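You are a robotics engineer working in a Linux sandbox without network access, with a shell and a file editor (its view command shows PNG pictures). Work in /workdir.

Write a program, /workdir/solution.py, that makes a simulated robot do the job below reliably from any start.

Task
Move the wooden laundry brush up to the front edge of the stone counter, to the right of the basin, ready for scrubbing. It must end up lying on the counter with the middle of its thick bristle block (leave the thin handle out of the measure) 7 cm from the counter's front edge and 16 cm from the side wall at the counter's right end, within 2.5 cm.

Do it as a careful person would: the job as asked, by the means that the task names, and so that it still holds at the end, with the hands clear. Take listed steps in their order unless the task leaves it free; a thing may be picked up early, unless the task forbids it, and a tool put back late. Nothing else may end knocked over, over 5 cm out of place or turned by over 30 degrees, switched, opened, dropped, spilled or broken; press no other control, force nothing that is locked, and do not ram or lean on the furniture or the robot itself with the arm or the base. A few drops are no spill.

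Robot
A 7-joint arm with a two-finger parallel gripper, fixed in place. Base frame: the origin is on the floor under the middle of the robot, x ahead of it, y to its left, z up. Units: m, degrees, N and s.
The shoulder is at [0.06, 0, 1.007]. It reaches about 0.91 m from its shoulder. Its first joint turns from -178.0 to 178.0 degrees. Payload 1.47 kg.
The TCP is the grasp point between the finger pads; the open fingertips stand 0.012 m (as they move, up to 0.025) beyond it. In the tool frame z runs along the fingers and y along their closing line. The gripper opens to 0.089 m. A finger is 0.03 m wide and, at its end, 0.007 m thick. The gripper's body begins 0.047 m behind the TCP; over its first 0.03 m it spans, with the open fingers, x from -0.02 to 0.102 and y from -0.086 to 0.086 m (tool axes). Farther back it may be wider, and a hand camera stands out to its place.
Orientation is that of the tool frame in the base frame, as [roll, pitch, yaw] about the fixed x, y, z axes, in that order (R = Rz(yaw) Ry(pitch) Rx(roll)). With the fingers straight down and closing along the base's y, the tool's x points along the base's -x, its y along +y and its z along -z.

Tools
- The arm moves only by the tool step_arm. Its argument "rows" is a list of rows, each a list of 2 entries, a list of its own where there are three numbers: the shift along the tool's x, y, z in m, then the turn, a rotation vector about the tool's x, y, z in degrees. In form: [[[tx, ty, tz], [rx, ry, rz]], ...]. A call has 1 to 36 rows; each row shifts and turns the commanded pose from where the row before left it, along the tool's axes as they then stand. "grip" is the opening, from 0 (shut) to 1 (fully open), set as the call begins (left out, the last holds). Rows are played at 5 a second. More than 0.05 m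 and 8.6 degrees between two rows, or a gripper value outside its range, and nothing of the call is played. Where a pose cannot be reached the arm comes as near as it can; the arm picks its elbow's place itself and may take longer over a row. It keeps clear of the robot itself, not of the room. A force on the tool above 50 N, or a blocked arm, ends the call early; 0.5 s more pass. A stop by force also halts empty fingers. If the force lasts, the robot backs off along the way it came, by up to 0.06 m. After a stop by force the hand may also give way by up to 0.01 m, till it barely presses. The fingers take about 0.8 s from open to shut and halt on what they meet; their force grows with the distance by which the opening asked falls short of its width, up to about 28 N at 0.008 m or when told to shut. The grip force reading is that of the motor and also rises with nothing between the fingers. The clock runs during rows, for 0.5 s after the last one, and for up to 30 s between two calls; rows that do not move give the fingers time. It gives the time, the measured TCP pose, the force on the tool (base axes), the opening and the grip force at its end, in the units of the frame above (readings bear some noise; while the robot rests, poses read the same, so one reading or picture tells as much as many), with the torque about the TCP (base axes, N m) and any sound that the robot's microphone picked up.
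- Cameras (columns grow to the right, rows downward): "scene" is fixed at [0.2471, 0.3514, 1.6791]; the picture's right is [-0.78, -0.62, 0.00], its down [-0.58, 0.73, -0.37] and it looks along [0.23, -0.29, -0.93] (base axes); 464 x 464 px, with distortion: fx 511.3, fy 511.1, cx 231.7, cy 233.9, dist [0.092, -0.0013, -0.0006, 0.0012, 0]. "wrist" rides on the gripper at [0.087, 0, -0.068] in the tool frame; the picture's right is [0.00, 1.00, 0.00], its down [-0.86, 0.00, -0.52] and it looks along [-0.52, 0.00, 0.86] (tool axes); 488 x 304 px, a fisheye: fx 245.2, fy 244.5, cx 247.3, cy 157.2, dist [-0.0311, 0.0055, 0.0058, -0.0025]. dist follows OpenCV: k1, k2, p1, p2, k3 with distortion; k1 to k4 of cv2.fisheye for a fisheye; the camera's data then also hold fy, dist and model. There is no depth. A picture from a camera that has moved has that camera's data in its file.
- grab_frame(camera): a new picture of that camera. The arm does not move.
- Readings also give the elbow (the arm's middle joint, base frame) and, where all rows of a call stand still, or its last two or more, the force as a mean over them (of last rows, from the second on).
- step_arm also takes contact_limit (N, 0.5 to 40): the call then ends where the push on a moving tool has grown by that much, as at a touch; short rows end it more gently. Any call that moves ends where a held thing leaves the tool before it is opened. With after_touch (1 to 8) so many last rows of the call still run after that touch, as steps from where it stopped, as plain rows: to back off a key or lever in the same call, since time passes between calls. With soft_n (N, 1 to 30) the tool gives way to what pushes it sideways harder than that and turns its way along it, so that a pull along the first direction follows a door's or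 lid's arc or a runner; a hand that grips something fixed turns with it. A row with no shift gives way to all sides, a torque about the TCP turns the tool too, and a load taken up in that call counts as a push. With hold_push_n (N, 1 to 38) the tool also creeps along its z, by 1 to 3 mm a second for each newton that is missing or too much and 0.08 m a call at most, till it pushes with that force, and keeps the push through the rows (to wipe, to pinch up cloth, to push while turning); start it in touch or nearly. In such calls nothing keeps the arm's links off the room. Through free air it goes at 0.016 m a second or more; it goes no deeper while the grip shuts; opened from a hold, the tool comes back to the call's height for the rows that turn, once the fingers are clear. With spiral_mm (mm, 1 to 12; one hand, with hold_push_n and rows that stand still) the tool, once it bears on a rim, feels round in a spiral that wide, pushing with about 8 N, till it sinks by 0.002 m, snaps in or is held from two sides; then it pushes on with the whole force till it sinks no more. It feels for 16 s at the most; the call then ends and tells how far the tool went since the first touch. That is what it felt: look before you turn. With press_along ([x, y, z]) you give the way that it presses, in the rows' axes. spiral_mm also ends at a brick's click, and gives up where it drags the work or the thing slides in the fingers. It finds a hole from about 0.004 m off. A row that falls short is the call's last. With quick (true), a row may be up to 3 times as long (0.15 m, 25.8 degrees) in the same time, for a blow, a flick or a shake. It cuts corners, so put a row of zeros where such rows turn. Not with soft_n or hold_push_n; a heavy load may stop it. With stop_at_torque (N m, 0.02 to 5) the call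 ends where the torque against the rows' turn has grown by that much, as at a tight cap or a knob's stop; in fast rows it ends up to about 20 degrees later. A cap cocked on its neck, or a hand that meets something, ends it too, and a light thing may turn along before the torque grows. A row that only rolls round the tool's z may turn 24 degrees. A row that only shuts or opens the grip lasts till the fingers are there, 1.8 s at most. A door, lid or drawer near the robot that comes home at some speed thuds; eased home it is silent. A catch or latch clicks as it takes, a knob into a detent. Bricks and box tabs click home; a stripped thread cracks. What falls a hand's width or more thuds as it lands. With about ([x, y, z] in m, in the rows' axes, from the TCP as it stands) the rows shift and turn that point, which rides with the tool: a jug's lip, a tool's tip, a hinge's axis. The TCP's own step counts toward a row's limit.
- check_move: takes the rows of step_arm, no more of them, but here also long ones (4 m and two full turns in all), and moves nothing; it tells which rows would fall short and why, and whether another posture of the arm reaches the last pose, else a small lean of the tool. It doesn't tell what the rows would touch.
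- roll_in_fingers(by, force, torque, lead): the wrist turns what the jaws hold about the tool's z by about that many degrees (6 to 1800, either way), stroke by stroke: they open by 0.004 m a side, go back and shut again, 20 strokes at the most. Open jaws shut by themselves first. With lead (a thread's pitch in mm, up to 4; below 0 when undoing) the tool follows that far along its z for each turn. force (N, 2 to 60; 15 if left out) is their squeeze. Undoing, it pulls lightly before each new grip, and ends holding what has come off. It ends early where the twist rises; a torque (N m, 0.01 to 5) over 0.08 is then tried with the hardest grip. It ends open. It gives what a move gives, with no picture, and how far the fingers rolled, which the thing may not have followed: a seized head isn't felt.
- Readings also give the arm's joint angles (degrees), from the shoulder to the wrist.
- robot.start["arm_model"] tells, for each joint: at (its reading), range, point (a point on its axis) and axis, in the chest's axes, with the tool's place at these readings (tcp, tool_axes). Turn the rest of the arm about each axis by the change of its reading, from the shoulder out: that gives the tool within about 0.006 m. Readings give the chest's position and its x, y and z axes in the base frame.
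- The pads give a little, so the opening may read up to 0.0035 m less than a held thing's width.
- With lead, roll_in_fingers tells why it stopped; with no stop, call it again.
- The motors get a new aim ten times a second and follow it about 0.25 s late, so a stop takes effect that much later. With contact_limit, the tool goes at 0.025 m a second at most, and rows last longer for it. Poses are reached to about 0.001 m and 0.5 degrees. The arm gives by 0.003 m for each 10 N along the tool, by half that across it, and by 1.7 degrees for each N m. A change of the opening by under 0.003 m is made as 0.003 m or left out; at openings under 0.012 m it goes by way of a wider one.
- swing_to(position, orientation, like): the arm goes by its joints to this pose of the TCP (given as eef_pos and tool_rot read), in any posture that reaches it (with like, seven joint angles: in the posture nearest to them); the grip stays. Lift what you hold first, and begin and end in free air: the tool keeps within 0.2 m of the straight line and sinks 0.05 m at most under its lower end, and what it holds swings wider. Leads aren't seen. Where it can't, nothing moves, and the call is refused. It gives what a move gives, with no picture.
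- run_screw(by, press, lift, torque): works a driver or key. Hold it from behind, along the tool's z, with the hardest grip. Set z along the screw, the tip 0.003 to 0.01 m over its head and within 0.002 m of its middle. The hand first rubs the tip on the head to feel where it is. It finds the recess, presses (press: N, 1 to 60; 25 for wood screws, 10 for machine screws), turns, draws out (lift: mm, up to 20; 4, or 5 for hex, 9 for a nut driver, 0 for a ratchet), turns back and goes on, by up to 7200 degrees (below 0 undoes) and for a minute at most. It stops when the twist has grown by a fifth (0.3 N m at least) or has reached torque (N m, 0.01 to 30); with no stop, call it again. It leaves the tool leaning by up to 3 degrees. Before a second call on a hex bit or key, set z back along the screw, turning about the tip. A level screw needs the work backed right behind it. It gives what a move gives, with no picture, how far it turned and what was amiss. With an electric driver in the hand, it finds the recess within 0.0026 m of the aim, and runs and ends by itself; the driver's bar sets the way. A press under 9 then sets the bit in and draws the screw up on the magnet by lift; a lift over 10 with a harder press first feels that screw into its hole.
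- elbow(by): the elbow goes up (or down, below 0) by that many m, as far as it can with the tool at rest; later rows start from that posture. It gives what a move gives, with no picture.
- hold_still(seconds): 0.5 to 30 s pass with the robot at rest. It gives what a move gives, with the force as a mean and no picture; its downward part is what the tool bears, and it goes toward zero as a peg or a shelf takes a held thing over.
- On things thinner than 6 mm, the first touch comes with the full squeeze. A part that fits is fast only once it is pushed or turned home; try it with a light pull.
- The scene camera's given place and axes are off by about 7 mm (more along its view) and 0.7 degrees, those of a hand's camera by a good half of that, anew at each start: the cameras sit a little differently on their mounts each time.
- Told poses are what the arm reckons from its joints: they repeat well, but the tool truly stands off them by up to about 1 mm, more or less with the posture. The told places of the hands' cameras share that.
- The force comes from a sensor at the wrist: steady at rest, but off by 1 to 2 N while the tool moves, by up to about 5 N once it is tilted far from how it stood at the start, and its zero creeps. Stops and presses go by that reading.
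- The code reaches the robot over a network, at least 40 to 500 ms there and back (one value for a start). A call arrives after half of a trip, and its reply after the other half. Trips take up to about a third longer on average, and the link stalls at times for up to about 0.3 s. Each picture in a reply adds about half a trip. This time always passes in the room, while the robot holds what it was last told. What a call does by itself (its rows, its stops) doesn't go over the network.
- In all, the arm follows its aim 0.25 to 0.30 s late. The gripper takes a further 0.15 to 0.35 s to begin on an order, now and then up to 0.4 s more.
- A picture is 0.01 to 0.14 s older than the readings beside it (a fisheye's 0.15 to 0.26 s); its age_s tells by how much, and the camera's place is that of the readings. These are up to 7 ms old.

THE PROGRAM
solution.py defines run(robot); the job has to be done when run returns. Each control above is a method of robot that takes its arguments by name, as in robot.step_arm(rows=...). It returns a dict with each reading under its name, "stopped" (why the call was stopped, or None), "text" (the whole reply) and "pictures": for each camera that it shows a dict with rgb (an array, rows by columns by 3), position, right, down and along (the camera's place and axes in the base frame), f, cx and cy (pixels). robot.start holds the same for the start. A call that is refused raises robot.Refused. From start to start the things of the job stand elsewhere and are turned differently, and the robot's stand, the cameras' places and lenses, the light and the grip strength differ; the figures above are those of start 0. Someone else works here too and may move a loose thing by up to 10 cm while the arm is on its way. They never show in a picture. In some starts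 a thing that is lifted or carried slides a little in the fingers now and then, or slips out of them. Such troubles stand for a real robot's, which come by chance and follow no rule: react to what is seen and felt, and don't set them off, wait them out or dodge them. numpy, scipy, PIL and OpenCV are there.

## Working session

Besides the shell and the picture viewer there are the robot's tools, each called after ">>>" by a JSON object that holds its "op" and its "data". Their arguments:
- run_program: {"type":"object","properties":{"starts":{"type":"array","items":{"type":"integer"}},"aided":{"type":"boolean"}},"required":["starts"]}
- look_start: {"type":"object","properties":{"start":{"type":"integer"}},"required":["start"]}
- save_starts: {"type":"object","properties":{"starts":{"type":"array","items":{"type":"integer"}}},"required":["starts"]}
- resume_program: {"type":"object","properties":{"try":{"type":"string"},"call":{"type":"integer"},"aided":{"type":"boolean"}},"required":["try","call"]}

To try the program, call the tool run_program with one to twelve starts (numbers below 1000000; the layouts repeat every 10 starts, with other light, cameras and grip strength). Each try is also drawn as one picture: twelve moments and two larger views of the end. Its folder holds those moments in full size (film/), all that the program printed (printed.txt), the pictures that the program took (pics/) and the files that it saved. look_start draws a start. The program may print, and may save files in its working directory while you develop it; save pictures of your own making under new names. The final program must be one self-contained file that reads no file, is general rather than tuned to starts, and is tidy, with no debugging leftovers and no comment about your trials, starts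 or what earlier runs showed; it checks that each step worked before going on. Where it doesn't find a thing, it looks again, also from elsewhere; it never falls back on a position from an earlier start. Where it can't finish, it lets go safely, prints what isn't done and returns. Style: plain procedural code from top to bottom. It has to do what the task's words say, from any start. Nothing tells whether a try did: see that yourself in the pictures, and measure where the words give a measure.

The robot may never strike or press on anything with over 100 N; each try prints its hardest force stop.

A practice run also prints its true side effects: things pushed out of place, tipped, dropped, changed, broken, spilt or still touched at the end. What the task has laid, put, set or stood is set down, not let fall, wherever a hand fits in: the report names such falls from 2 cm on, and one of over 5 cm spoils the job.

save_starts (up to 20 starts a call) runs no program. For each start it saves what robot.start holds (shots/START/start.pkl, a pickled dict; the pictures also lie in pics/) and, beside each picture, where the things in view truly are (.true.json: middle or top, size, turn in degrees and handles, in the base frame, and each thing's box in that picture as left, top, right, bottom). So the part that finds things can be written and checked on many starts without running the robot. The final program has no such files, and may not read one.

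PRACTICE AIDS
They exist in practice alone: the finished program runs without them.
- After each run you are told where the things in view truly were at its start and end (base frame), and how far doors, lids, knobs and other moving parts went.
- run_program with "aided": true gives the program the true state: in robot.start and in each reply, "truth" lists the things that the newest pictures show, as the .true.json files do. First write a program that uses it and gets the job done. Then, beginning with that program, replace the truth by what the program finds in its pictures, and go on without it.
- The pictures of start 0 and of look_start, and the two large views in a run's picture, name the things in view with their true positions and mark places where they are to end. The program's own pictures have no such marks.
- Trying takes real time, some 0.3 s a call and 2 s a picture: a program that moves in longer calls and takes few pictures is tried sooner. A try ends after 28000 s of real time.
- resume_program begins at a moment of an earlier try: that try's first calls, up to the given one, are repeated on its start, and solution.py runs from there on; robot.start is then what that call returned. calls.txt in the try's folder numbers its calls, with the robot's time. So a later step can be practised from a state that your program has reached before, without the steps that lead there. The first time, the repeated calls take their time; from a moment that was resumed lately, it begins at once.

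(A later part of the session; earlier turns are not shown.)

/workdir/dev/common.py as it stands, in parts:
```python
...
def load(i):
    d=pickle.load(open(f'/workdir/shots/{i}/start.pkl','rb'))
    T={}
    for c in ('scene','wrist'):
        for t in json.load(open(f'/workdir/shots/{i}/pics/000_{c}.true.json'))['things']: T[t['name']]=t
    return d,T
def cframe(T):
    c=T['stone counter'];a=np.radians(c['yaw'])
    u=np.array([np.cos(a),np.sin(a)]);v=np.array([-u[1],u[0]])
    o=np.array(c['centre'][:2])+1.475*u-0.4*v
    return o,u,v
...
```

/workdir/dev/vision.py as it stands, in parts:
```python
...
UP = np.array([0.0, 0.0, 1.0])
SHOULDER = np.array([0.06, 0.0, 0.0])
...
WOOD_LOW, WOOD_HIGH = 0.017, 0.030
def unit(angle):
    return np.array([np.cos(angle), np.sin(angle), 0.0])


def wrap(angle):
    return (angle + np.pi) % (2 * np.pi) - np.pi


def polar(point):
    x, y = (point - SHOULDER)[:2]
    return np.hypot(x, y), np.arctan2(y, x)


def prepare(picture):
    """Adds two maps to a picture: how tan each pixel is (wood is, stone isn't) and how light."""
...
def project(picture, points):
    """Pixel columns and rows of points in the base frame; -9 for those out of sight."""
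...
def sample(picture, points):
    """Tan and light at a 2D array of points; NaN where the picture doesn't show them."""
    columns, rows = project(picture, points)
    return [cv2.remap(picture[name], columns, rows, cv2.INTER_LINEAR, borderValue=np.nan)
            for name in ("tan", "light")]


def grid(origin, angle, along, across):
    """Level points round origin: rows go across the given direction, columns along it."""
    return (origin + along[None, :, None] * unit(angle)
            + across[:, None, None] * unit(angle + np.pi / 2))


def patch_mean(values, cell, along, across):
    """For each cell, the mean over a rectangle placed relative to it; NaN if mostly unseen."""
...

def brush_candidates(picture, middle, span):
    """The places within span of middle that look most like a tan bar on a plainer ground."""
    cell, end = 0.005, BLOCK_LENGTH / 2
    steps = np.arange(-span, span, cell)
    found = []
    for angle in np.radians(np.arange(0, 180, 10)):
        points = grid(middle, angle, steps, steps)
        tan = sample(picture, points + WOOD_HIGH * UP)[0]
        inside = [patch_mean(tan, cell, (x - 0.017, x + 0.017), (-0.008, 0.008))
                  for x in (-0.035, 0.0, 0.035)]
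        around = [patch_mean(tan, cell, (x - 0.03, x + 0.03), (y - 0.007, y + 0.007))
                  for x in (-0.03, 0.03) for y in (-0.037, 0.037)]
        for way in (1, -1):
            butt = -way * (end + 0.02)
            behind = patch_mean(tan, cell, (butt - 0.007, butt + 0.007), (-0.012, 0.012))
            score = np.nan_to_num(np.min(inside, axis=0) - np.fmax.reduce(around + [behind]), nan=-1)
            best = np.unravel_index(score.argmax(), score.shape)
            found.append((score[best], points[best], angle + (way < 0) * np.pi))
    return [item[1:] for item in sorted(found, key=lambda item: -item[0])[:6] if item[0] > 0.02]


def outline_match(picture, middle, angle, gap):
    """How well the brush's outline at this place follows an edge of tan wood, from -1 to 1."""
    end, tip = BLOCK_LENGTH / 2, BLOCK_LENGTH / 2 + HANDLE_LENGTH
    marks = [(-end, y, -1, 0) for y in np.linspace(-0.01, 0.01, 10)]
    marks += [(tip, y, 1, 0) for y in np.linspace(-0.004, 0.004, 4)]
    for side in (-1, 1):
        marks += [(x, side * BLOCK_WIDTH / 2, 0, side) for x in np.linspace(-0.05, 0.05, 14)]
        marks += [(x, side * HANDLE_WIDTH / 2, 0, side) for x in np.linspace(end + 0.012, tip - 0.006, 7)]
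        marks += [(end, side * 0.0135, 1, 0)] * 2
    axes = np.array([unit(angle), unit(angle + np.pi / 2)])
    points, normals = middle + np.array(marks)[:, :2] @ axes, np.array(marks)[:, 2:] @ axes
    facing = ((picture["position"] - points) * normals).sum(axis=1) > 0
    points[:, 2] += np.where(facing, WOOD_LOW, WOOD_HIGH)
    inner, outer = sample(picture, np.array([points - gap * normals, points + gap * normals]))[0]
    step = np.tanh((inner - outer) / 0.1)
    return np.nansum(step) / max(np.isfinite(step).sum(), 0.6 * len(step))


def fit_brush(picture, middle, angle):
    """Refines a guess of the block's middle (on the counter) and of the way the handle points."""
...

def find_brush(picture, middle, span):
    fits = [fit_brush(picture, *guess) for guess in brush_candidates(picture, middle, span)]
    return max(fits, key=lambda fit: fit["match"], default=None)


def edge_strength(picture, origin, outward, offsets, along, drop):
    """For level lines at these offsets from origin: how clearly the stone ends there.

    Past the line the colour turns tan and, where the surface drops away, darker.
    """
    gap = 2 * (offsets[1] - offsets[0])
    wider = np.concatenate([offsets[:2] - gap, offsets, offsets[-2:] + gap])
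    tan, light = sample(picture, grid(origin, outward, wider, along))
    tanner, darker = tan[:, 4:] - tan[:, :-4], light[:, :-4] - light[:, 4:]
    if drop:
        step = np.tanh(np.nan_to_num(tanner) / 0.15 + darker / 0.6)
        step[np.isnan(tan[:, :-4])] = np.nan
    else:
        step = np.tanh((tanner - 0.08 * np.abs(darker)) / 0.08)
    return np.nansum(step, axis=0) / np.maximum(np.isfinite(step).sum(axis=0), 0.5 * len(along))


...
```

View /workdir/dev/a.png

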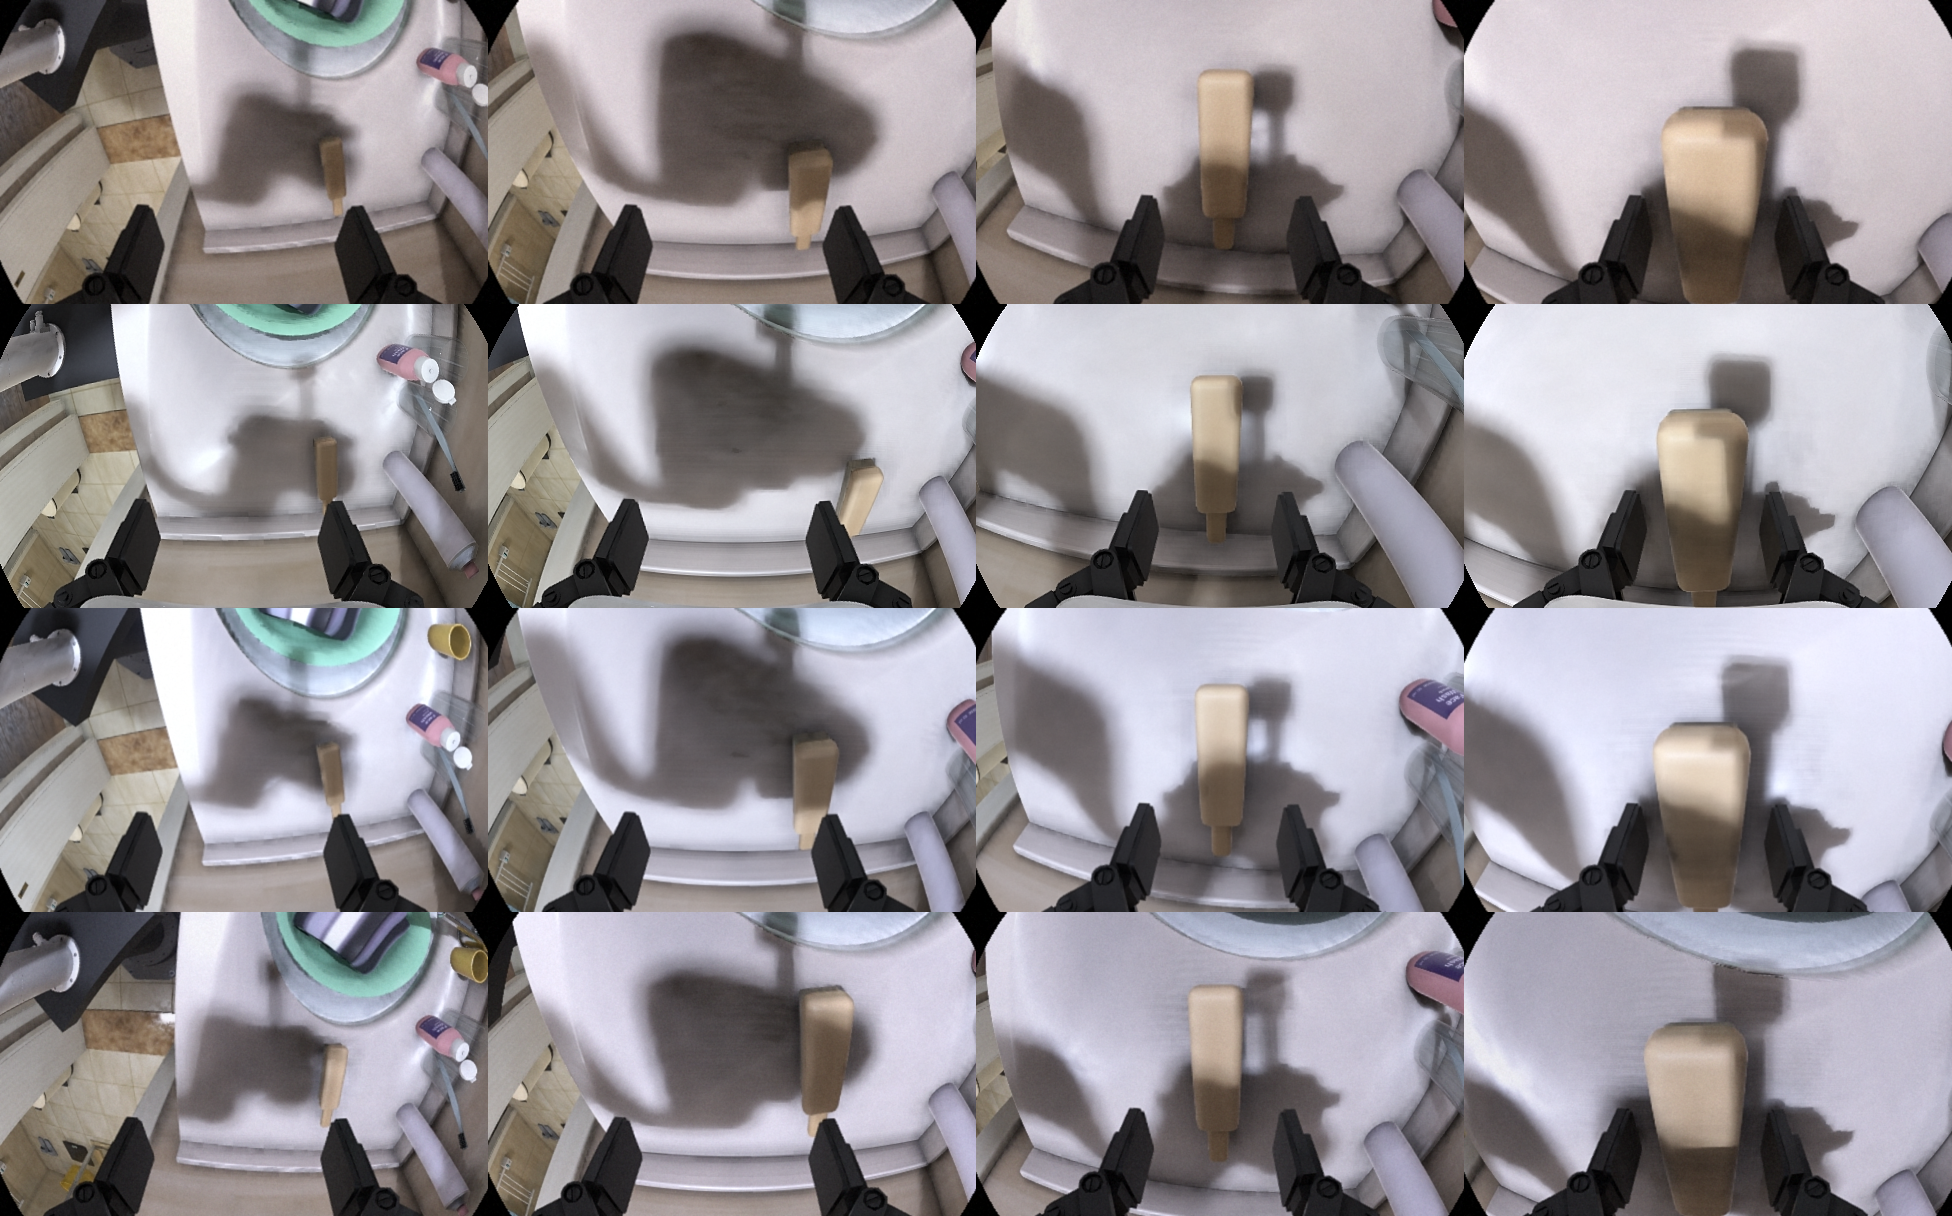

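```bash
cd /workdir; python3 - <<'E'
import re
s=open('dev/vision.py').read()
a=s.index('def brush_candidates');b=s.index('def outline_match')
s=s[:a]+'''def tan_bars(picture, middle, span):
    """The few places within span of middle that look most like a tan bar on a plainer ground."""
    cell = 0.005
    steps = np.arange(-span, span, cell)
    found = []
    for angle in np.radians(np.arange(0, 180, 7.5)):
        points = grid(middle, angle, steps, steps)
        tan = sample(picture, points + WOOD_HIGH * UP)[0]
        contrasts = []
        for x in (-0.035, 0.0, 0.035):
            inside, left, right = (patch_mean(tan, cell, (x - 0.017, x + 0.017), (y - 0.007, y + 0.007))
                                   for y in (0.0, 0.035, -0.035))
            contrasts.append(inside - np.fmax(left, right))
        contrasts = np.nan_to_num(contrasts, nan=0.02)
        score = np.where(contrasts.max(axis=0) < 0.8, np.tanh(contrasts / 0.2).mean(axis=0), 0)
        peaks = (score == cv2.dilate(score, np.ones((15, 15), np.uint8))) & (score > 0.2)
        found += [(value, point, angle) for value, point in zip(score[peaks], points[peaks])]
    bars = []
    for _, point, angle in sorted(found, key=lambda item: -item[0]):
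        if len(bars) < 8 and all(np.linalg.norm(point - other) > 0.04 for other, _ in bars):
            bars.append((point, angle))
    return bars


'''+s[b:]
a=s.index('def find_brush');b=s.index('def edge_strength')
s=s[:a]+'''def find_brush(picture, middle, span):
    fits = []
    for point, angle in tan_bars(picture, middle, span):
        for way in (angle, angle + np.pi):
            guesses = [(point + x * unit(way) + y * unit(way + np.pi / 2), way + turn)
                       for x in np.arange(-0.048, 0.03, 0.008) for y in (-0.005, 0.0, 0.005) for turn in (-0.1, 0.0, 0.1)]
            fits.append(fit_brush(picture, *max(guesses, key=lambda guess: outline_match(picture, *guess, 0.007))))
    fits.sort(key=lambda fit: -fit["match"])
    if fits: fits[0]["all"] = fits
    return fits[0] if fits else None


'''+s[b:]
open('dev/vision.py','w').write(s)
E
cat > dev/t4.py <<'E'
import sys,time;sys.path.insert(0,'dev')
from common import load,cframe,pickle,glob
from vision import *
def truthb(things):
    b=[t for t in things if t['name']=='wooden laundry brush']
    if not b: return None
    a=np.radians(b[0]['yaw']);return np.array([*b[0]['centre'][:2],0.835])-0.021*unit(a),a
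def err(f,t):
    if f is None: return '(None)'
    if t is None: return '(notruth m%.2f)'%f['match']
    e=(f['middle']-t[0])*1000
    other=[g['match'] for g in f.get('all',[]) if np.linalg.norm((g['middle']-t[0])[:2])>0.08]
    rev=[g['match'] for g in f.get('all',[]) if np.linalg.norm((g['middle']-t[0])[:2])<0.08 and abs(wrap(g['angle']-t[1]))>1.5]
    return "(%.0f %.0f %.0fd m%.2f o%.2f r%.2f)"%(e@unit(t[1]),e@unit(t[1]+np.pi/2),np.degrees(wrap(f['angle']-t[1])),f['match'],max(other,default=0),max(rev,default=0))
if __name__=='__main__':
  if sys.argv[1]=='shots':
    for i in range(int(sys.argv[2]),int(sys.argv[3])):
        d,T=load(i);t=time.time();tb=truthb(T.values())
        print(i,*[c+err(find_brush(prepare(d['pictures'][c]),np.array([0.45,0.1,0.85]),0.6),tb) for c in ('scene','wrist')],'%.1f'%(time.time()-t))
  else:
    for fn in sys.argv[1:]:
        D=dict(pickle.load(open(fn+'/log.pkl','rb')));T={t['name']:t for t in D['start']['truth']}
        o,u,v=cframe(T);mid=np.r_[o-0.2*u+0.24*v,0.835]
        print(fn[5:],*[n+err(find_brush(prepare(r['pictures']['wrist']),mid,0.36),truthb(r['truth'])) for n,r in D.items() if n not in('start','lifted','carried') and 'wrist' in r['pictures']])
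E
(python3 dev/t4.py runs/008_start{12,18,27,38,49} runs/009_start{10,14,23,27,30} runs/006_start{2,6,7} > dev/o1.txt &  python3 dev/t4.py shots 0 30 > dev/o2.txt; wait); cat dev/o1.txt dev/o2.txt
```

```text
008_start12 A(0 0 -0d m0.88 o0.41 r0.63) B(2 0 0d m0.85 o0.45 r0.56) C(1 1 -1d m0.85 o0.27 r0.59) low(-0 2 -1d m0.94 o0.54 r0.66) around(-1 2 -0d m0.73 o0.46 r0.58) end(-0 1 -1d m0.92 o0.42 r0.62)
008_start18 A(-6 -14 -1d m0.83 o0.46 r0.64) B(-4 -25 1d m0.69 o0.38 r0.47) C(-15 -20 -0d m0.79 o0.43 r0.54) low(2 -6 -1d m0.77 o0.30 r0.52) around(3 -3 -3d m0.60 o0.30 r0.47) end(2 -7 -1d m0.77 o0.41 r0.61)
008_start27 A(-1 -5 1d m0.82 o0.68 r0.55) B(4 -6 -0d m0.76 o0.38 r0.53) C(5 -2 0d m0.77 o0.36 r0.59) low(-4 1 -0d m0.78 o0.53 r0.54) around(3 2 -0d m0.76 o0.46 r0.52) end(3 1 -0d m0.82 o0.34 r0.55)
008_start38 A(-5 -2 0d m0.87 o0.43 r0.67) B(-2 -3 -0d m0.75 o0.39 r0.49) C(-11 -4 2d m0.75 o0.33 r0.52) low(-3 -1 -0d m0.91 o0.31 r0.62) around(-0 -0 -0d m0.89 o0.33 r0.66) end(-3 -1 0d m0.90 o0.40 r0.63)
008_start49 A(-3 -7 -0d m0.88 o0.58 r0.59) B(-2 -5 -2d m0.77 o0.39 r0.51) C(-3 -4 -1d m0.87 o0.31 r0.60) low(-1 -7 -0d m0.94 o0.48 r0.65) around(2 -6 -1d m0.89 o0.35 r0.55) end(-1 -7 -1d m0.93 o0.45 r0.62)
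009_start10 A(-1 1 1d m0.88 o0.68 r0.60) B(-1 3 -0d m0.81 o0.39 r0.55) C(-1 2 0d m0.94 o0.43 r0.70) low(0 -1 0d m0.93 o0.32 r0.63) around(1 -1 -1d m0.86 o0.24 r0.53) end(-1 -0 0d m0.92 o0.41 r0.62)
009_start14 A(2 -1 -0d m0.86 o0.63 r0.58) B(3 4 -1d m0.77 o0.39 r0.49) C(-5 4 3d m0.76 o0.28 r0.51) low(1 -3 -0d m0.84 o0.44 r0.61) around(3 -2 -0d m0.89 o0.31 r0.60) end(2 -2 -0d m0.92 o0.46 r0.59)
009_start23 A(-1 -5 0d m0.87 o0.71 r0.60) B(3 -7 1d m0.81 o0.38 r0.53) C(-2 -5 0d m0.86 o0.27 r0.67) low(4 -2 -0d m0.81 o0.64 r0.55) around(3 -2 -0d m0.81 o0.48 r0.57) end(3 -2 -0d m0.87 o0.43 r0.60)
009_start27 A(-0 -4 1d m0.84 o0.55 r0.56) B(5 -7 0d m0.75 o0.36 r0.51) C(5 -2 0d m0.79 o0.37 r0.53) low(3 2 -1d m0.81 o0.52 r0.55) around(4 2 0d m0.68 o0.39 r0.40) end(4 1 0d m0.86 o0.32 r0.58)
009_start30 A(1 -7 1d m0.88 o0.66 r0.67) B(1 -9 1d m0.84 o0.43 r0.54) C(-1 -6 0d m0.93 o0.28 r0.67) low(1 -5 0d m0.92 o0.50 r0.62) around(0 -6 2d m0.85 o0.44 r0.59) end(3 -6 -0d m0.92 o0.39 r0.62)
006_start2 view0(-0 8 1d m0.88 o0.39 r0.61) view1(6 5 -0d m0.88 o0.46 r0.61) view2(1 8 0d m0.92 o0.34 r0.62) view3(3 14 -1d m0.75 o0.32 r0.45) high(1 4 -0d m0.94 o0.46 r0.73) low(3 4 -1d m0.91 o0.21 r0.63) around(0 4 0d m0.86 o0.29 r0.62) end(2 4 0d m0.94 o0.40 r0.64)
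006_start6 view0(-1 0 1d m0.85 o0.76 r0.56) view1(-4 2 0d m0.86 o0.73 r0.63) view2(0 1 0d m0.85 o0.32 r0.55) view3(1 -9 7d m0.63 o0.35 r0.44) high(0 4 -0d m0.94 o0.46 r0.63) low(1 4 -0d m0.92 o0.42 r0.65) around(1 4 -4d m0.80 o0.23 r0.64) end(-0 4 0d m0.90 o0.35 r0.65)
006_start7 view0(1 -0 -1d m0.89 o0.65 r0.66) view1(-0 -0 -1d m0.94 o0.73 r0.66) view2(-1 0 -0d m0.94 o0.39 r0.74) view3(3 3 -2d m0.75 o0.38 r0.56) high(-0 -0 -0d m0.94 o0.62 r0.64) low(0 -0 -0d m0.94 o0.60 r0.66) around(0 0 -0d m0.89 o0.49 r0.63) end(-0 -0 -0d m0.87 o0.41 r0.66)
0 scene(-5 -1 0d m0.89 o0.47 r0.61) wrist(-1 -19 -1d m0.68 o0.44 r0.45) 1.8
1 scene(-5 -19 1d m0.88 o0.31 r0.59) wrist(-8 -18 2d m0.69 o0.58 r0.46) 1.8
2 scene(-2 5 0d m0.91 o0.56 r0.63) wrist(-268 276 57d m0.76 o0.76 r0.00) 1.7
3 scene(11 -7 -1d m0.91 o0.46 r0.62) wrist(-9 -8 1d m0.77 o0.62 r0.49) 1.7
4 scene(-1 -1 -1d m0.88 o0.56 r0.61) wrist(-237 182 86d m0.77 o0.77 r0.51) 1.6
5 scene(-7 -7 0d m0.88 o0.62 r0.60) wrist(-174 253 67d m0.68 o0.68 r0.00) 1.8
6 scene(-6 -7 -0d m0.94 o0.41 r0.69) wrist(-6 -5 0d m0.75 o0.70 r0.52) 1.9
7 scene(-1 0 0d m0.92 o0.44 r0.57) wrist(-4 -12 1d m0.76 o0.61 r0.49) 1.9
8 scene(-27 -29 1d m0.80 o0.60 r0.57) wrist(-6 1 0d m0.65 o0.57 r0.45) 1.6
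9 scene(-7 -1 -0d m0.93 o0.68 r0.60) wrist(-3 -12 2d m0.70 o0.65 r0.45) 1.8
10 scene(-2 11 0d m0.88 o0.38 r0.58) wrist(-212 232 88d m0.67 o0.67 r0.39) 1.8
11 scene(-8 10 0d m0.90 o0.69 r0.59) wrist(-241 167 93d m0.93 o0.93 r0.40) 1.6
12 scene(4 5 0d m0.91 o0.48 r0.62) wrist(-5 -555 -103d m0.54 o0.54 r0.32) 1.7
13 scene(-17 25 0d m0.84 o0.44 r0.55) wrist(-174 205 92d m0.95 o0.95 r0.38) 1.7
14 scene(-4 5 0d m0.91 o0.63 r0.61) wrist(-241 198 110d m0.73 o0.73 r0.30) 1.7
15 scene(-20 -1 -0d m0.89 o0.62 r0.61) wrist(-16 -5 -1d m0.83 o0.63 r0.57) 1.7
16 scene(14 4 -1d m0.89 o0.58 r0.61) wrist(319 -768 -52d m0.73 o0.73 r0.47) 1.7
17 scene(16 -12 0d m0.92 o0.50 r0.62) wrist(-27 -7 1d m0.75 o0.61 r0.57) 1.7
18 scene(1 -15 -1d m0.81 o0.50 r0.53) wrist(2 -51 3d m0.51 o0.50 r0.47) 1.6
19 scene(11 7 -0d m0.92 o0.58 r0.74) wrist(-15 -11 1d m0.76 o0.67 r0.50) 1.7
20 scene(4 10 -0d m0.91 o0.46 r0.61) wrist(-211 248 63d m0.73 o0.73 r0.52) 1.6
21 scene(-10 -19 -0d m0.82 o0.65 r0.50) wrist(-20 -12 1d m0.72 o0.50 r0.48) 1.7
22 scene(12 -25 0d m0.90 o0.61 r0.63) wrist(-275 249 86d m0.75 o0.75 r0.46) 1.7
23 scene(-2 -10 -0d m0.88 o0.60 r0.52) wrist(-182 228 -86d m0.69 o0.69 r0.00) 1.7
24 scene(-14 -6 -1d m0.90 o0.57 r0.63) wrist(1 -15 2d m0.66 o0.63 r0.46) 1.7
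25 scene(6 5 0d m0.90 o0.51 r0.58) wrist(-5 -18 0d m0.53 o0.48 r0.38) 1.8
26 scene(-12 -3 -0d m0.88 o0.65 r0.62) wrist(-23 -7 2d m0.74 o0.56 r0.56) 1.7
27 scene(-2 4 0d m0.93 o0.70 r0.63) wrist(-102 213 -85d m0.74 o0.74 r0.49) 1.7
28 scene(11 3 0d m0.90 o0.44 r0.57) wrist(-3 -20 1d m0.64 o0.52 r0.46) 2.2
29 scene(-3 -22 -0d m0.91 o0.65 r0.68) wrist(-18 -13 0d m0.77 o0.68 r0.52) 1.7
```

```bash
cd /workdir; cat > dev/t5.py <<'E'
import sys;sys.path.insert(0,'dev')
from t4 import *
def colour(p,f):
    pts=grid(f['middle']+0.032*UP,f['angle'],np.linspace(-.045,.045,19),np.linspace(-.008,.008,5))
    out=np.vstack([grid(f['middle']+0.02*UP,f['angle'],np.linspace(-.045,.045,19),s*np.linspace(.03,.045,4)) for s in(-1,1)])
    L=np.log(p['rgb'].astype(np.float32)+12)
    g=lambda P:cv2.remap(L,*project(p,P),cv2.INTER_LINEAR,borderValue=(np.nan,)*3).reshape(-1,3)
    a,b=g(pts),g(out)
    ch=lambda x:np.nanmedian(np.c_[x[:,0]-x[:,1],x[:,1]-x[:,2],x.mean(1)],axis=0)
    return np.round(ch(a)-ch(b),2)
tiles=[]
def go(name,p,tb,mid,span,o,u,v):
    p=prepare(p);f=find_brush(p,mid,span)
    if f is None: return
    T=[g for g in f['all'] if np.linalg.norm((g['middle']-tb[0])[:2])<0.05][:1]
    F=[g for g in f['all'] if np.linalg.norm((g['middle']-tb[0])[:2])>0.08 and g['match']>0.66][:1]
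    for k,G in(('T',T),('F',F)):
        for g in G:
            m=g['middle'][:2]-o
            print(k,name,'%.2f'%g['match'],colour(p,g),'uv %.2f %.2f'%(m@u,m@v))
for fn in sorted(glob.glob('runs/009_start[123][0347]'))+['runs/006_start6','runs/006_start7','runs/008_start18']:
    D=dict(pickle.load(open(fn+'/log.pkl','rb')));T={t['name']:t for t in D['start']['truth']}
    o,u,v=cframe(T);mid=np.r_[o-0.2*u+0.24*v,0.835]
    for n in ('A','view0','view1','low'):
        if n in D: go(fn[5:]+n,D[n]['pictures']['wrist'],truthb(D[n]['truth']),mid,0.36,o,u,v)
for i in list(range(0,60,3))+[11,13]:
    d,T=load(i);o,u,v=cframe(T)
    for c in('scene','wrist'): go(f'{i}{c}',d['pictures'][c],truthb(T.values()),np.array([.45,.1,.85]),0.6,o,u,v)
E
python3 dev/t5.py 2>/dev/null | sort > dev/o1.txt; grep ^F dev/o1.txt; grep ^T dev/o1.txt | awk 'NR%2==0'
```

```text
F 006_start6view0 0.76 [ 0.11  0.52 -0.38] uv -0.41 0.48
F 006_start6view1 0.73 [ 0.14  0.54 -0.5 ] uv -0.40 0.48
F 006_start7view1 0.73 [ 0.14  0.53 -0.44] uv -0.38 0.48
F 009_start10A 0.68 [ 0.09  0.52 -0.04] uv -0.47 0.48
F 009_start23A 0.71 [ 0.13  0.5  -0.42] uv -0.40 0.47
F 11scene 0.69 [ 0.02  0.66 -0.17] uv 0.13 -0.08
F 11wrist 0.93 [0.09 0.5  0.12] uv -0.45 0.46
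F 13wrist 0.95 [0.11 0.51 0.  ] uv -0.38 0.42
F 27scene 0.70 [ 0.14  0.15 -0.29] uv -0.15 -0.18
F 27wrist 0.74 [ 0.12  0.5  -0.07] uv -0.38 0.44
F 33wrist 0.82 [0.1 0.5 0.1] uv -0.39 0.44
F 42wrist 0.69 [0.09 0.5  0.14] uv -0.46 0.44
F 51wrist 0.93 [0.1  0.51 0.11] uv -0.44 0.44
F 54wrist 0.76 [0.12 0.51 0.02] uv -0.40 0.43
F 6wrist 0.70 [ 0.1   0.5  -0.32] uv -0.40 0.47
F 9scene 0.68 [-0.    0.13  0.27] uv -0.43 0.25
T 006_start6view0 0.85 [ 0.09  0.18 -0.08] uv -0.18 0.33
T 006_start7low 0.94 [ 0.1   0.19 -0.08] uv -0.24 0.25
T 006_start7view1 0.94 [0.1  0.18 0.09] uv -0.24 0.25
T 008_start18low 0.77 [ 0.1   0.21 -0.4 ] uv -0.13 0.32
T 009_start10low 0.93 [0.08 0.18 0.07] uv -0.21 0.31
T 009_start14low 0.84 [ 0.09  0.18 -0.02] uv -0.14 0.29
T 009_start23low 0.81 [ 0.14  0.23 -0.43] uv -0.17 0.25
T 009_start27low 0.81 [ 0.13  0.22 -0.39] uv -0.24 0.25
T 009_start30low 0.92 [0.08 0.19 0.14] uv -0.21 0.25
T 0wrist 0.68 [0.08 0.16 0.  ] uv -0.21 0.23
T 11wrist 0.62 [ 0.06  0.13 -0.01] uv -0.18 0.32
T 12wrist 0.46 [0.04 0.06 0.07] uv -0.14 0.22
T 13wrist 0.64 [ 0.07  0.16 -0.09] uv -0.16 0.22
T 15wrist 0.83 [ 0.1   0.18 -0.16] uv -0.20 0.24
T 21scene 0.82 [ 0.09  0.17 -0.07] uv -0.19 0.31
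T 24scene 0.90 [ 0.1   0.19 -0.18] uv -0.15 0.29
T 27scene 0.93 [0.08 0.16 0.03] uv -0.24 0.25
T 30scene 0.91 [ 0.09  0.16 -0.02] uv -0.22 0.26
T 33scene 0.88 [ 0.07  0.14 -0.02] uv -0.18 0.26
T 36scene 0.85 [ 0.08  0.16 -0.04] uv -0.18 0.32
T 39scene 0.94 [ 0.11  0.2  -0.16] uv -0.22 0.30
T 3scene 0.91 [ 0.09  0.18 -0.1 ] uv -0.16 0.25
T 42scene 0.92 [ 0.09  0.16 -0.13] uv -0.15 0.23
T 48scene 0.87 [ 0.09  0.18 -0.1 ] uv -0.13 0.31
T 51scene 0.88 [ 0.08  0.17 -0.08] uv -0.19 0.34
T 54scene 0.92 [ 0.09  0.17 -0.17] uv -0.13 0.29
T 57wrist 0.81 [ 0.11  0.18 -0.29] uv -0.26 0.25
T 6wrist 0.75 [ 0.12  0.22 -0.44] uv -0.18 0.32
T 9wrist 0.70 [ 0.09  0.18 -0.11] uv -0.23 0.28
```

```bash
cd /workdir; python3 dev/t4.py shots 30 60 | sed 's/wrist.*//'
```

```text
30 scene(-9 8 -0d m0.91 o0.50 r0.62) 
31 scene(5 4 1d m0.91 o0.72 r0.59) 
32 scene(2 -4 0d m0.90 o0.41 r0.63) 
33 scene(-5 9 -0d m0.88 o0.57 r0.57) 
34 scene(-8 1 1d m0.91 o0.70 r0.62) 
35 scene(2 6 -0d m0.93 o0.72 r0.67) 
36 scene(-5 -10 1d m0.85 o0.62 r0.57) 
37 scene(-2 -6 -1d m0.94 o0.57 r0.63) 
38 scene(3 -7 -0d m0.86 o0.70 r0.56) 
39 scene(9 2 0d m0.94 o0.48 r0.69) 
40 scene(-279 70 -37d m0.41 o0.41 r0.30) 
41 scene(6 -14 1d m0.87 o0.51 r0.57) 
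42 scene(0 -13 -0d m0.92 o0.57 r0.61) 
43 scene(-2 -2 0d m0.88 o0.55 r0.59) 
44 scene(3 3 0d m0.88 o0.49 r0.61) 
45 scene(-21 -2 -0d m0.89 o0.62 r0.60) 
46 scene(3 -2 -1d m0.92 o0.64 r0.58) 
47 scene(-12 -14 0d m0.91 o0.49 r0.63) 
48 scene(-6 -9 -1d m0.87 o0.64 r0.60) 
49 scene(5 4 -0d m0.96 o0.64 r0.69) 
50 scene(-3 -4 0d m0.91 o0.39 r0.64) 
51 scene(-3 5 0d m0.88 o0.51 r0.60) 
52 scene(4 9 1d m0.92 o0.53 r0.62) 
53 scene(-1 4 0d m0.90 o0.67 r0.55) 
54 scene(6 -6 -1d m0.92 o0.43 r0.63) 
55 scene(2 14 -0d m0.92 o0.46 r0.57) 
56 scene(2 -3 -1d m0.89 o0.54 r0.67) 
57 scene(-12 -6 -0d m0.90 o0.47 r0.67) 
58 scene(1 0 -0d m0.89 o0.46 r0.60) 
59 scene(-16 9 -0d m0.91 o0.58 r0.61) 
```

```bash
cd /workdir; python3 - <<'E'
import sys;sys.path.insert(0,'dev')
from common import *
t=[]
for i in (40,8,18,13):
    d,T=load(i)
    s=d['pictures']['scene']['rgb'];w=d['pictures']['wrist']['rgb']
    w=np.vstack([w,np.zeros((s.shape[0]-w.shape[0],w.shape[1],3),np.uint8)])
    t.append(np.hstack([s,w]))
    o,u,v=cframe(T);p=np.array(d['eef_pos'])
    print(i,p,d['tool_rot'],d['joint angles'],(p[:2]-o)@u,(p[:2]-o)@v,d['pictures']['scene']['position'],T['wooden laundry brush']['centre'], s.shape,w.shape)
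cv2.imwrite('dev/a.png',np.vstack([np.hstack(t[:2]),np.hstack(t[2:])])[...,::-1])
E
```

```text
40 [0.4604 0.2663 1.0612] [180.0, 0.0, -179.9] [33.3, 0.2, 0.3, 101.2, 0.0, 78.6, -146.4] -0.26294826636813906 0.17422080476713528 [0.4686 0.1798 1.7292] [0.57, 0.275, 0.852] (464, 464, 3) (464, 488, 3)
8 [0.2763 0.1623 1.1038] [179.9, -0.1, 179.9] [51.9, -40.4, -9.5, 128.4, -6.0, 91.7, -135.4] -0.1737000000000002 -0.07769999999999999 [0.1121 0.1321 1.7118] [0.341, 0.566, 0.852] (464, 464, 3) (464, 488, 3)
18 [0.3639 0.1441 1.0819] [-180.0, -0.1, -180.0] [68.8, -33.8, -31.4, 123.4, -16.9, 86.7, -137.0] -0.08610000000000018 -0.09589999999999999 [0.1138 0.3847 1.744 ] [0.341, 0.566, 0.852] (464, 464, 3) (464, 488, 3)
13 [ 0.4632 -0.0474  1.0522] [-179.9, 0.0, 179.9] [78.9, -44.6, -60.6, 115.0, -37.8, 90.7, -153.2] -0.1388510262698999 0.0045858879604824595 [0.4971 0.2788 2.0528] [0.633, 0.139, 0.852] (464, 464, 3) (464, 488, 3)
```

View /workdir/dev/a.png

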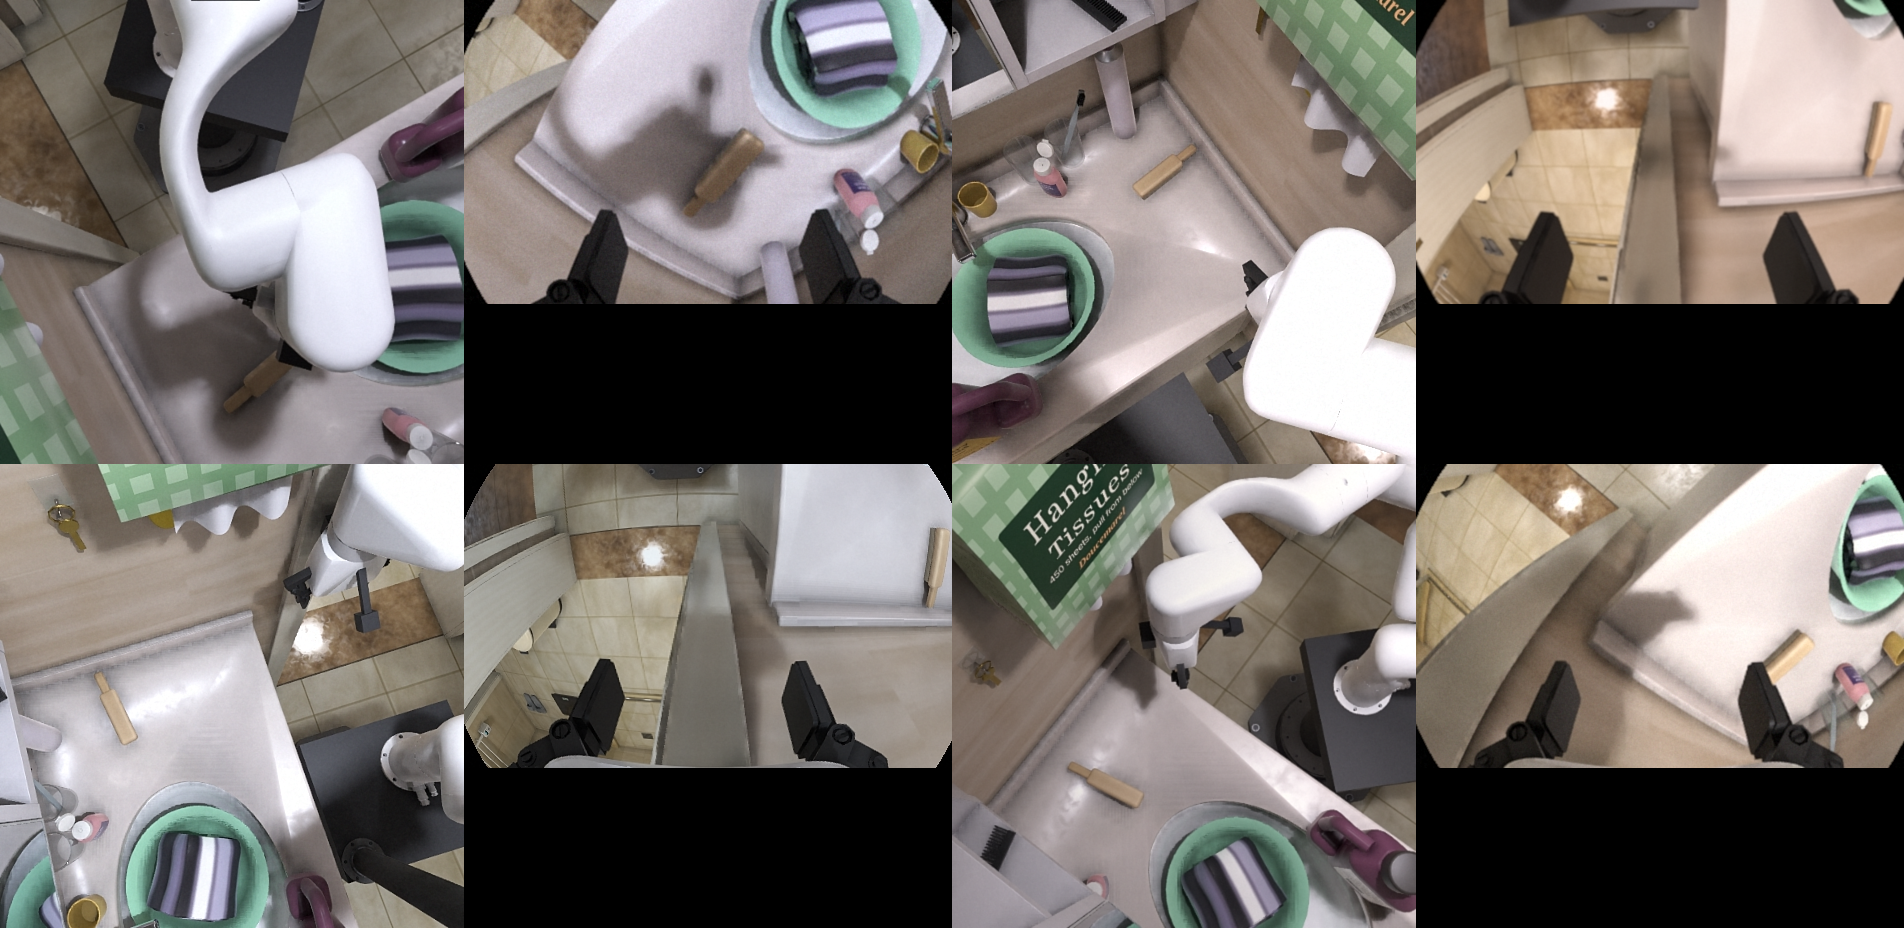

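```bash
cd /workdir; python3 - <<'E'
import sys;sys.path.insert(0,'dev')
from common import *
from vision import polar,unit,SHOULDER
for i in range(60):
    d,T=load(i);o,u,v=cframe(T);p=np.array(d['eef_pos'])
    r0,b0=polar(p);rb,bb=polar(np.array(T['wooden laundry brush']['centre']))
    fr=np.r_[o-0.015*u-0.11*v,0];rf,bf=polar(fr)
    aside=(np.array(d['elbow'])-SHOULDER)@unit(b0+np.pi/2)
    print(i,'r%.2f b%4.0f z%.2f'%(r0,np.degrees(b0),p[2]),'b1%4.0f r1 %.2f'%(np.degrees(bb)+8,min(rb-.17,.46)),'frame r%.2f b%4.0f'%(rf,np.degrees(bf)),'uv %.2f %.2f'%((p[:2]-o)@u,(p[:2]-o)@v),'j7%5.0f aside %.2f ez %.2f'%(d['joint angles'][6],aside,d['elbow'][2]),'yaw%4.0f'%d['tool_rot'][2])
E
```

```text
0 r0.33 b   5 z1.05 b1  36 r1 0.41 frame r0.39 b -16 uv -0.15 -0.04 j7 -141 aside -0.20 ez 1.23 yaw-180
1 r0.41 b  38 z1.07 b1  35 r1 0.44 frame r0.37 b -23 uv -0.30 0.16 j7 -142 aside -0.00 ez 1.30 yaw-180
2 r0.50 b  57 z1.14 b1  22 r1 0.46 frame r0.48 b -22 uv -0.56 0.19 j7 -123 aside 0.00 ez 1.29 yaw-180
3 r0.39 b  13 z1.08 b1  22 r1 0.42 frame r0.46 b -28 uv -0.25 0.08 j7 -140 aside -0.16 ez 1.26 yaw-180
4 r0.37 b  17 z1.07 b1  27 r1 0.46 frame r0.43 b -19 uv -0.23 0.03 j7 -140 aside -0.13 ez 1.27 yaw 180
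5 r0.47 b  53 z1.08 b1  28 r1 0.38 frame r0.42 b -26 uv -0.47 0.22 j7 -128 aside 0.00 ez 1.30 yaw-180
6 r0.43 b  72 z1.12 b1  76 r1 0.45 frame r0.40 b  19 uv -0.26 0.17 j7 -108 aside 0.00 ez 1.30 yaw 180
7 r0.39 b  28 z1.05 b1  32 r1 0.37 frame r0.42 b -26 uv -0.29 0.12 j7 -140 aside -0.08 ez 1.29 yaw-180
8 r0.27 b  37 z1.10 b1  72 r1 0.46 frame r0.40 b  19 uv -0.17 -0.08 j7 -135 aside -0.05 ez 1.26 yaw 180
9 r0.32 b -14 z1.11 b1 -19 r1 0.37 frame r0.44 b -81 uv -0.37 0.13 j7  119 aside 0.24 ez 1.18 yaw-180
10 r0.26 b -16 z1.14 b1  36 r1 0.41 frame r0.39 b -16 uv -0.13 -0.17 j7  144 aside 0.12 ez 1.25 yaw 180
11 r0.26 b -16 z1.14 b1  35 r1 0.44 frame r0.37 b -23 uv -0.13 -0.12 j7  130 aside 0.19 ez 1.22 yaw-180
12 r0.43 b -34 z1.06 b1  22 r1 0.46 frame r0.48 b -22 uv -0.04 -0.22 j7  146 aside 0.00 ez 1.31 yaw-180
13 r0.41 b  -7 z1.05 b1  22 r1 0.42 frame r0.46 b -28 uv -0.14 0.00 j7 -153 aside -0.19 ez 1.23 yaw 180
14 r0.33 b  -9 z1.11 b1  27 r1 0.46 frame r0.43 b -19 uv -0.14 -0.10 j7 -153 aside -0.20 ez 1.23 yaw-180
15 r0.47 b  53 z1.14 b1  27 r1 0.38 frame r0.42 b -26 uv -0.47 0.22 j7 -127 aside -0.00 ez 1.30 yaw-180
16 r0.35 b  52 z1.07 b1  76 r1 0.45 frame r0.40 b  19 uv -0.17 0.04 j7 -128 aside 0.00 ez 1.29 yaw 180
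17 r0.40 b  65 z1.09 b1  32 r1 0.37 frame r0.42 b -26 uv -0.54 0.13 j7 -116 aside 0.00 ez 1.30 yaw-180
18 r0.34 b  25 z1.08 b1  72 r1 0.46 frame r0.40 b  19 uv -0.09 -0.10 j7 -137 aside -0.11 ez 1.27 yaw-180
19 r0.33 b   9 z1.12 b1 -19 r1 0.37 frame r0.44 b -81 uv -0.50 0.15 j7 -140 aside -0.18 ez 1.24 yaw 180
20 r0.49 b  72 z1.11 b1  36 r1 0.41 frame r0.39 b -16 uv -0.58 0.13 j7 -108 aside 0.00 ez 1.30 yaw-180
21 r0.38 b  67 z1.13 b1  35 r1 0.44 frame r0.37 b -23 uv -0.50 0.11 j7 -113 aside 0.00 ez 1.30 yaw 180
22 r0.37 b  14 z1.05 b1  22 r1 0.46 frame r0.48 b -22 uv -0.27 0.02 j7 -135 aside -0.18 ez 1.24 yaw 180
23 r0.33 b -13 z1.12 b1  22 r1 0.42 frame r0.46 b -28 uv -0.18 -0.07 j7  128 aside 0.21 ez 1.22 yaw-180
24 r0.40 b  11 z1.11 b1  27 r1 0.46 frame r0.43 b -19 uv -0.18 0.04 j7 -145 aside -0.14 ez 1.27 yaw-180
25 r0.33 b -32 z1.05 b1  28 r1 0.38 frame r0.42 b -26 uv -0.09 -0.17 j7  137 aside 0.07 ez 1.28 yaw-180
26 r0.42 b  95 z1.13 b1  76 r1 0.45 frame r0.40 b  19 uv -0.43 0.18 j7  -85 aside 0.00 ez 1.30 yaw-180
27 r0.31 b -10 z1.11 b1  32 r1 0.37 frame r0.42 b -26 uv -0.16 -0.07 j7  117 aside 0.25 ez 1.16 yaw-180
28 r0.27 b  30 z1.14 b1  72 r1 0.46 frame r0.40 b  19 uv -0.16 -0.11 j7 -137 aside -0.08 ez 1.26 yaw-180
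29 r0.37 b   6 z1.10 b1 -19 r1 0.37 frame r0.44 b -81 uv -0.49 0.19 j7 -143 aside -0.18 ez 1.25 yaw 180
30 r0.33 b  -2 z1.07 b1  36 r1 0.41 frame r0.39 b -16 uv -0.11 -0.07 j7 -138 aside -0.24 ez 1.18 yaw 180
31 r0.26 b -22 z1.07 b1  35 r1 0.44 frame r0.37 b -23 uv -0.11 -0.15 j7  121 aside 0.21 ez 1.20 yaw 180
32 r0.39 b  19 z1.05 b1  22 r1 0.46 frame r0.48 b -22 uv -0.28 0.06 j7 -135 aside -0.15 ez 1.26 yaw 180
33 r0.38 b -40 z1.15 b1  22 r1 0.42 frame r0.46 b -28 uv -0.08 -0.21 j7  140 aside -0.01 ez 1.30 yaw 180
34 r0.37 b  -5 z1.09 b1  27 r1 0.46 frame r0.43 b -19 uv -0.13 -0.06 j7  139 aside 0.20 ez 1.23 yaw-180
35 r0.48 b  34 z1.09 b1  28 r1 0.38 frame r0.42 b -26 uv -0.31 0.22 j7 -146 aside 0.00 ez 1.30 yaw 180
36 r0.40 b  84 z1.09 b1  76 r1 0.45 frame r0.40 b  19 uv -0.34 0.16 j7  -97 aside 0.00 ez 1.30 yaw 180
37 r0.34 b  25 z1.10 b1  32 r1 0.37 frame r0.42 b -26 uv -0.29 0.07 j7 -137 aside -0.11 ez 1.28 yaw 180
38 r0.33 b  13 z1.14 b1  72 r1 0.46 frame r0.40 b  19 uv -0.07 -0.16 j7 -137 aside -0.17 ez 1.25 yaw-180
39 r0.39 b  -8 z1.06 b1 -19 r1 0.37 frame r0.44 b -81 uv -0.40 0.21 j7 -153 aside -0.20 ez 1.23 yaw 180
40 r0.48 b  34 z1.06 b1  36 r1 0.41 frame r0.39 b -16 uv -0.26 0.17 j7 -146 aside 0.00 ez 1.30 yaw-180
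41 r0.48 b  68 z1.07 b1  35 r1 0.44 frame r0.37 b -23 uv -0.55 0.19 j7 -112 aside 0.00 ez 1.30 yaw-180
42 r0.31 b -16 z1.13 b1  22 r1 0.46 frame r0.48 b -22 uv -0.19 -0.15 j7  122 aside 0.22 ez 1.20 yaw 180
43 r0.40 b  56 z1.05 b1  22 r1 0.42 frame r0.46 b -28 uv -0.53 0.14 j7 -124 aside 0.00 ez 1.30 yaw-180
44 r0.37 b  69 z1.10 b1  27 r1 0.46 frame r0.43 b -19 uv -0.56 0.04 j7 -112 aside 0.00 ez 1.30 yaw-180
45 r0.46 b  61 z1.11 b1  28 r1 0.38 frame r0.42 b -26 uv -0.53 0.19 j7 -119 aside 0.00 ez 1.30 yaw-180
46 r0.34 b  65 z1.05 b1  76 r1 0.45 frame r0.40 b  19 uv -0.25 0.07 j7 -115 aside 0.00 ez 1.29 yaw-180
47 r0.41 b  36 z1.06 b1  32 r1 0.37 frame r0.42 b -26 uv -0.34 0.16 j7 -142 aside -0.01 ez 1.30 yaw 180
48 r0.50 b 106 z1.10 b1  72 r1 0.46 frame r0.40 b  19 uv -0.52 0.24 j7  -75 aside -0.00 ez 1.29 yaw-180
49 r0.36 b  -2 z1.14 b1 -19 r1 0.37 frame r0.44 b -81 uv -0.44 0.18 j7  140 aside 0.20 ez 1.22 yaw 180
50 r0.48 b  32 z1.15 b1  36 r1 0.41 frame r0.39 b -16 uv -0.25 0.17 j7 -148 aside -0.00 ez 1.30 yaw-180
51 r0.33 b   2 z1.12 b1  35 r1 0.44 frame r0.37 b -23 uv -0.13 -0.00 j7 -145 aside -0.19 ez 1.24 yaw-180
52 r0.33 b  23 z1.11 b1  22 r1 0.46 frame r0.48 b -22 uv -0.33 0.01 j7 -136 aside -0.13 ez 1.27 yaw 180
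53 r0.36 b -22 z1.08 b1  22 r1 0.42 frame r0.46 b -28 uv -0.13 -0.11 j7  127 aside 0.18 ez 1.25 yaw-180
54 r0.33 b -19 z1.13 b1  27 r1 0.46 frame r0.43 b -19 uv -0.11 -0.15 j7  132 aside 0.16 ez 1.25 yaw 180
55 r0.44 b  33 z1.14 b1  28 r1 0.38 frame r0.42 b -26 uv -0.32 0.19 j7 -147 aside 0.00 ez 1.30 yaw-180
56 r0.46 b  64 z1.14 b1  76 r1 0.45 frame r0.40 b  19 uv -0.19 0.18 j7 -116 aside -0.00 ez 1.30 yaw-180
57 r0.49 b  50 z1.08 b1  32 r1 0.37 frame r0.42 b -26 uv -0.45 0.24 j7 -130 aside -0.00 ez 1.30 yaw 180
58 r0.49 b  95 z1.09 b1  72 r1 0.46 frame r0.40 b  19 uv -0.43 0.25 j7  -86 aside -0.00 ez 1.30 yaw-180
59 r0.34 b -66 z1.13 b1 -19 r1 0.37 frame r0.44 b -81 uv -0.14 -0.04 j7  111 aside 0.02 ez 1.30 yaw 180
```

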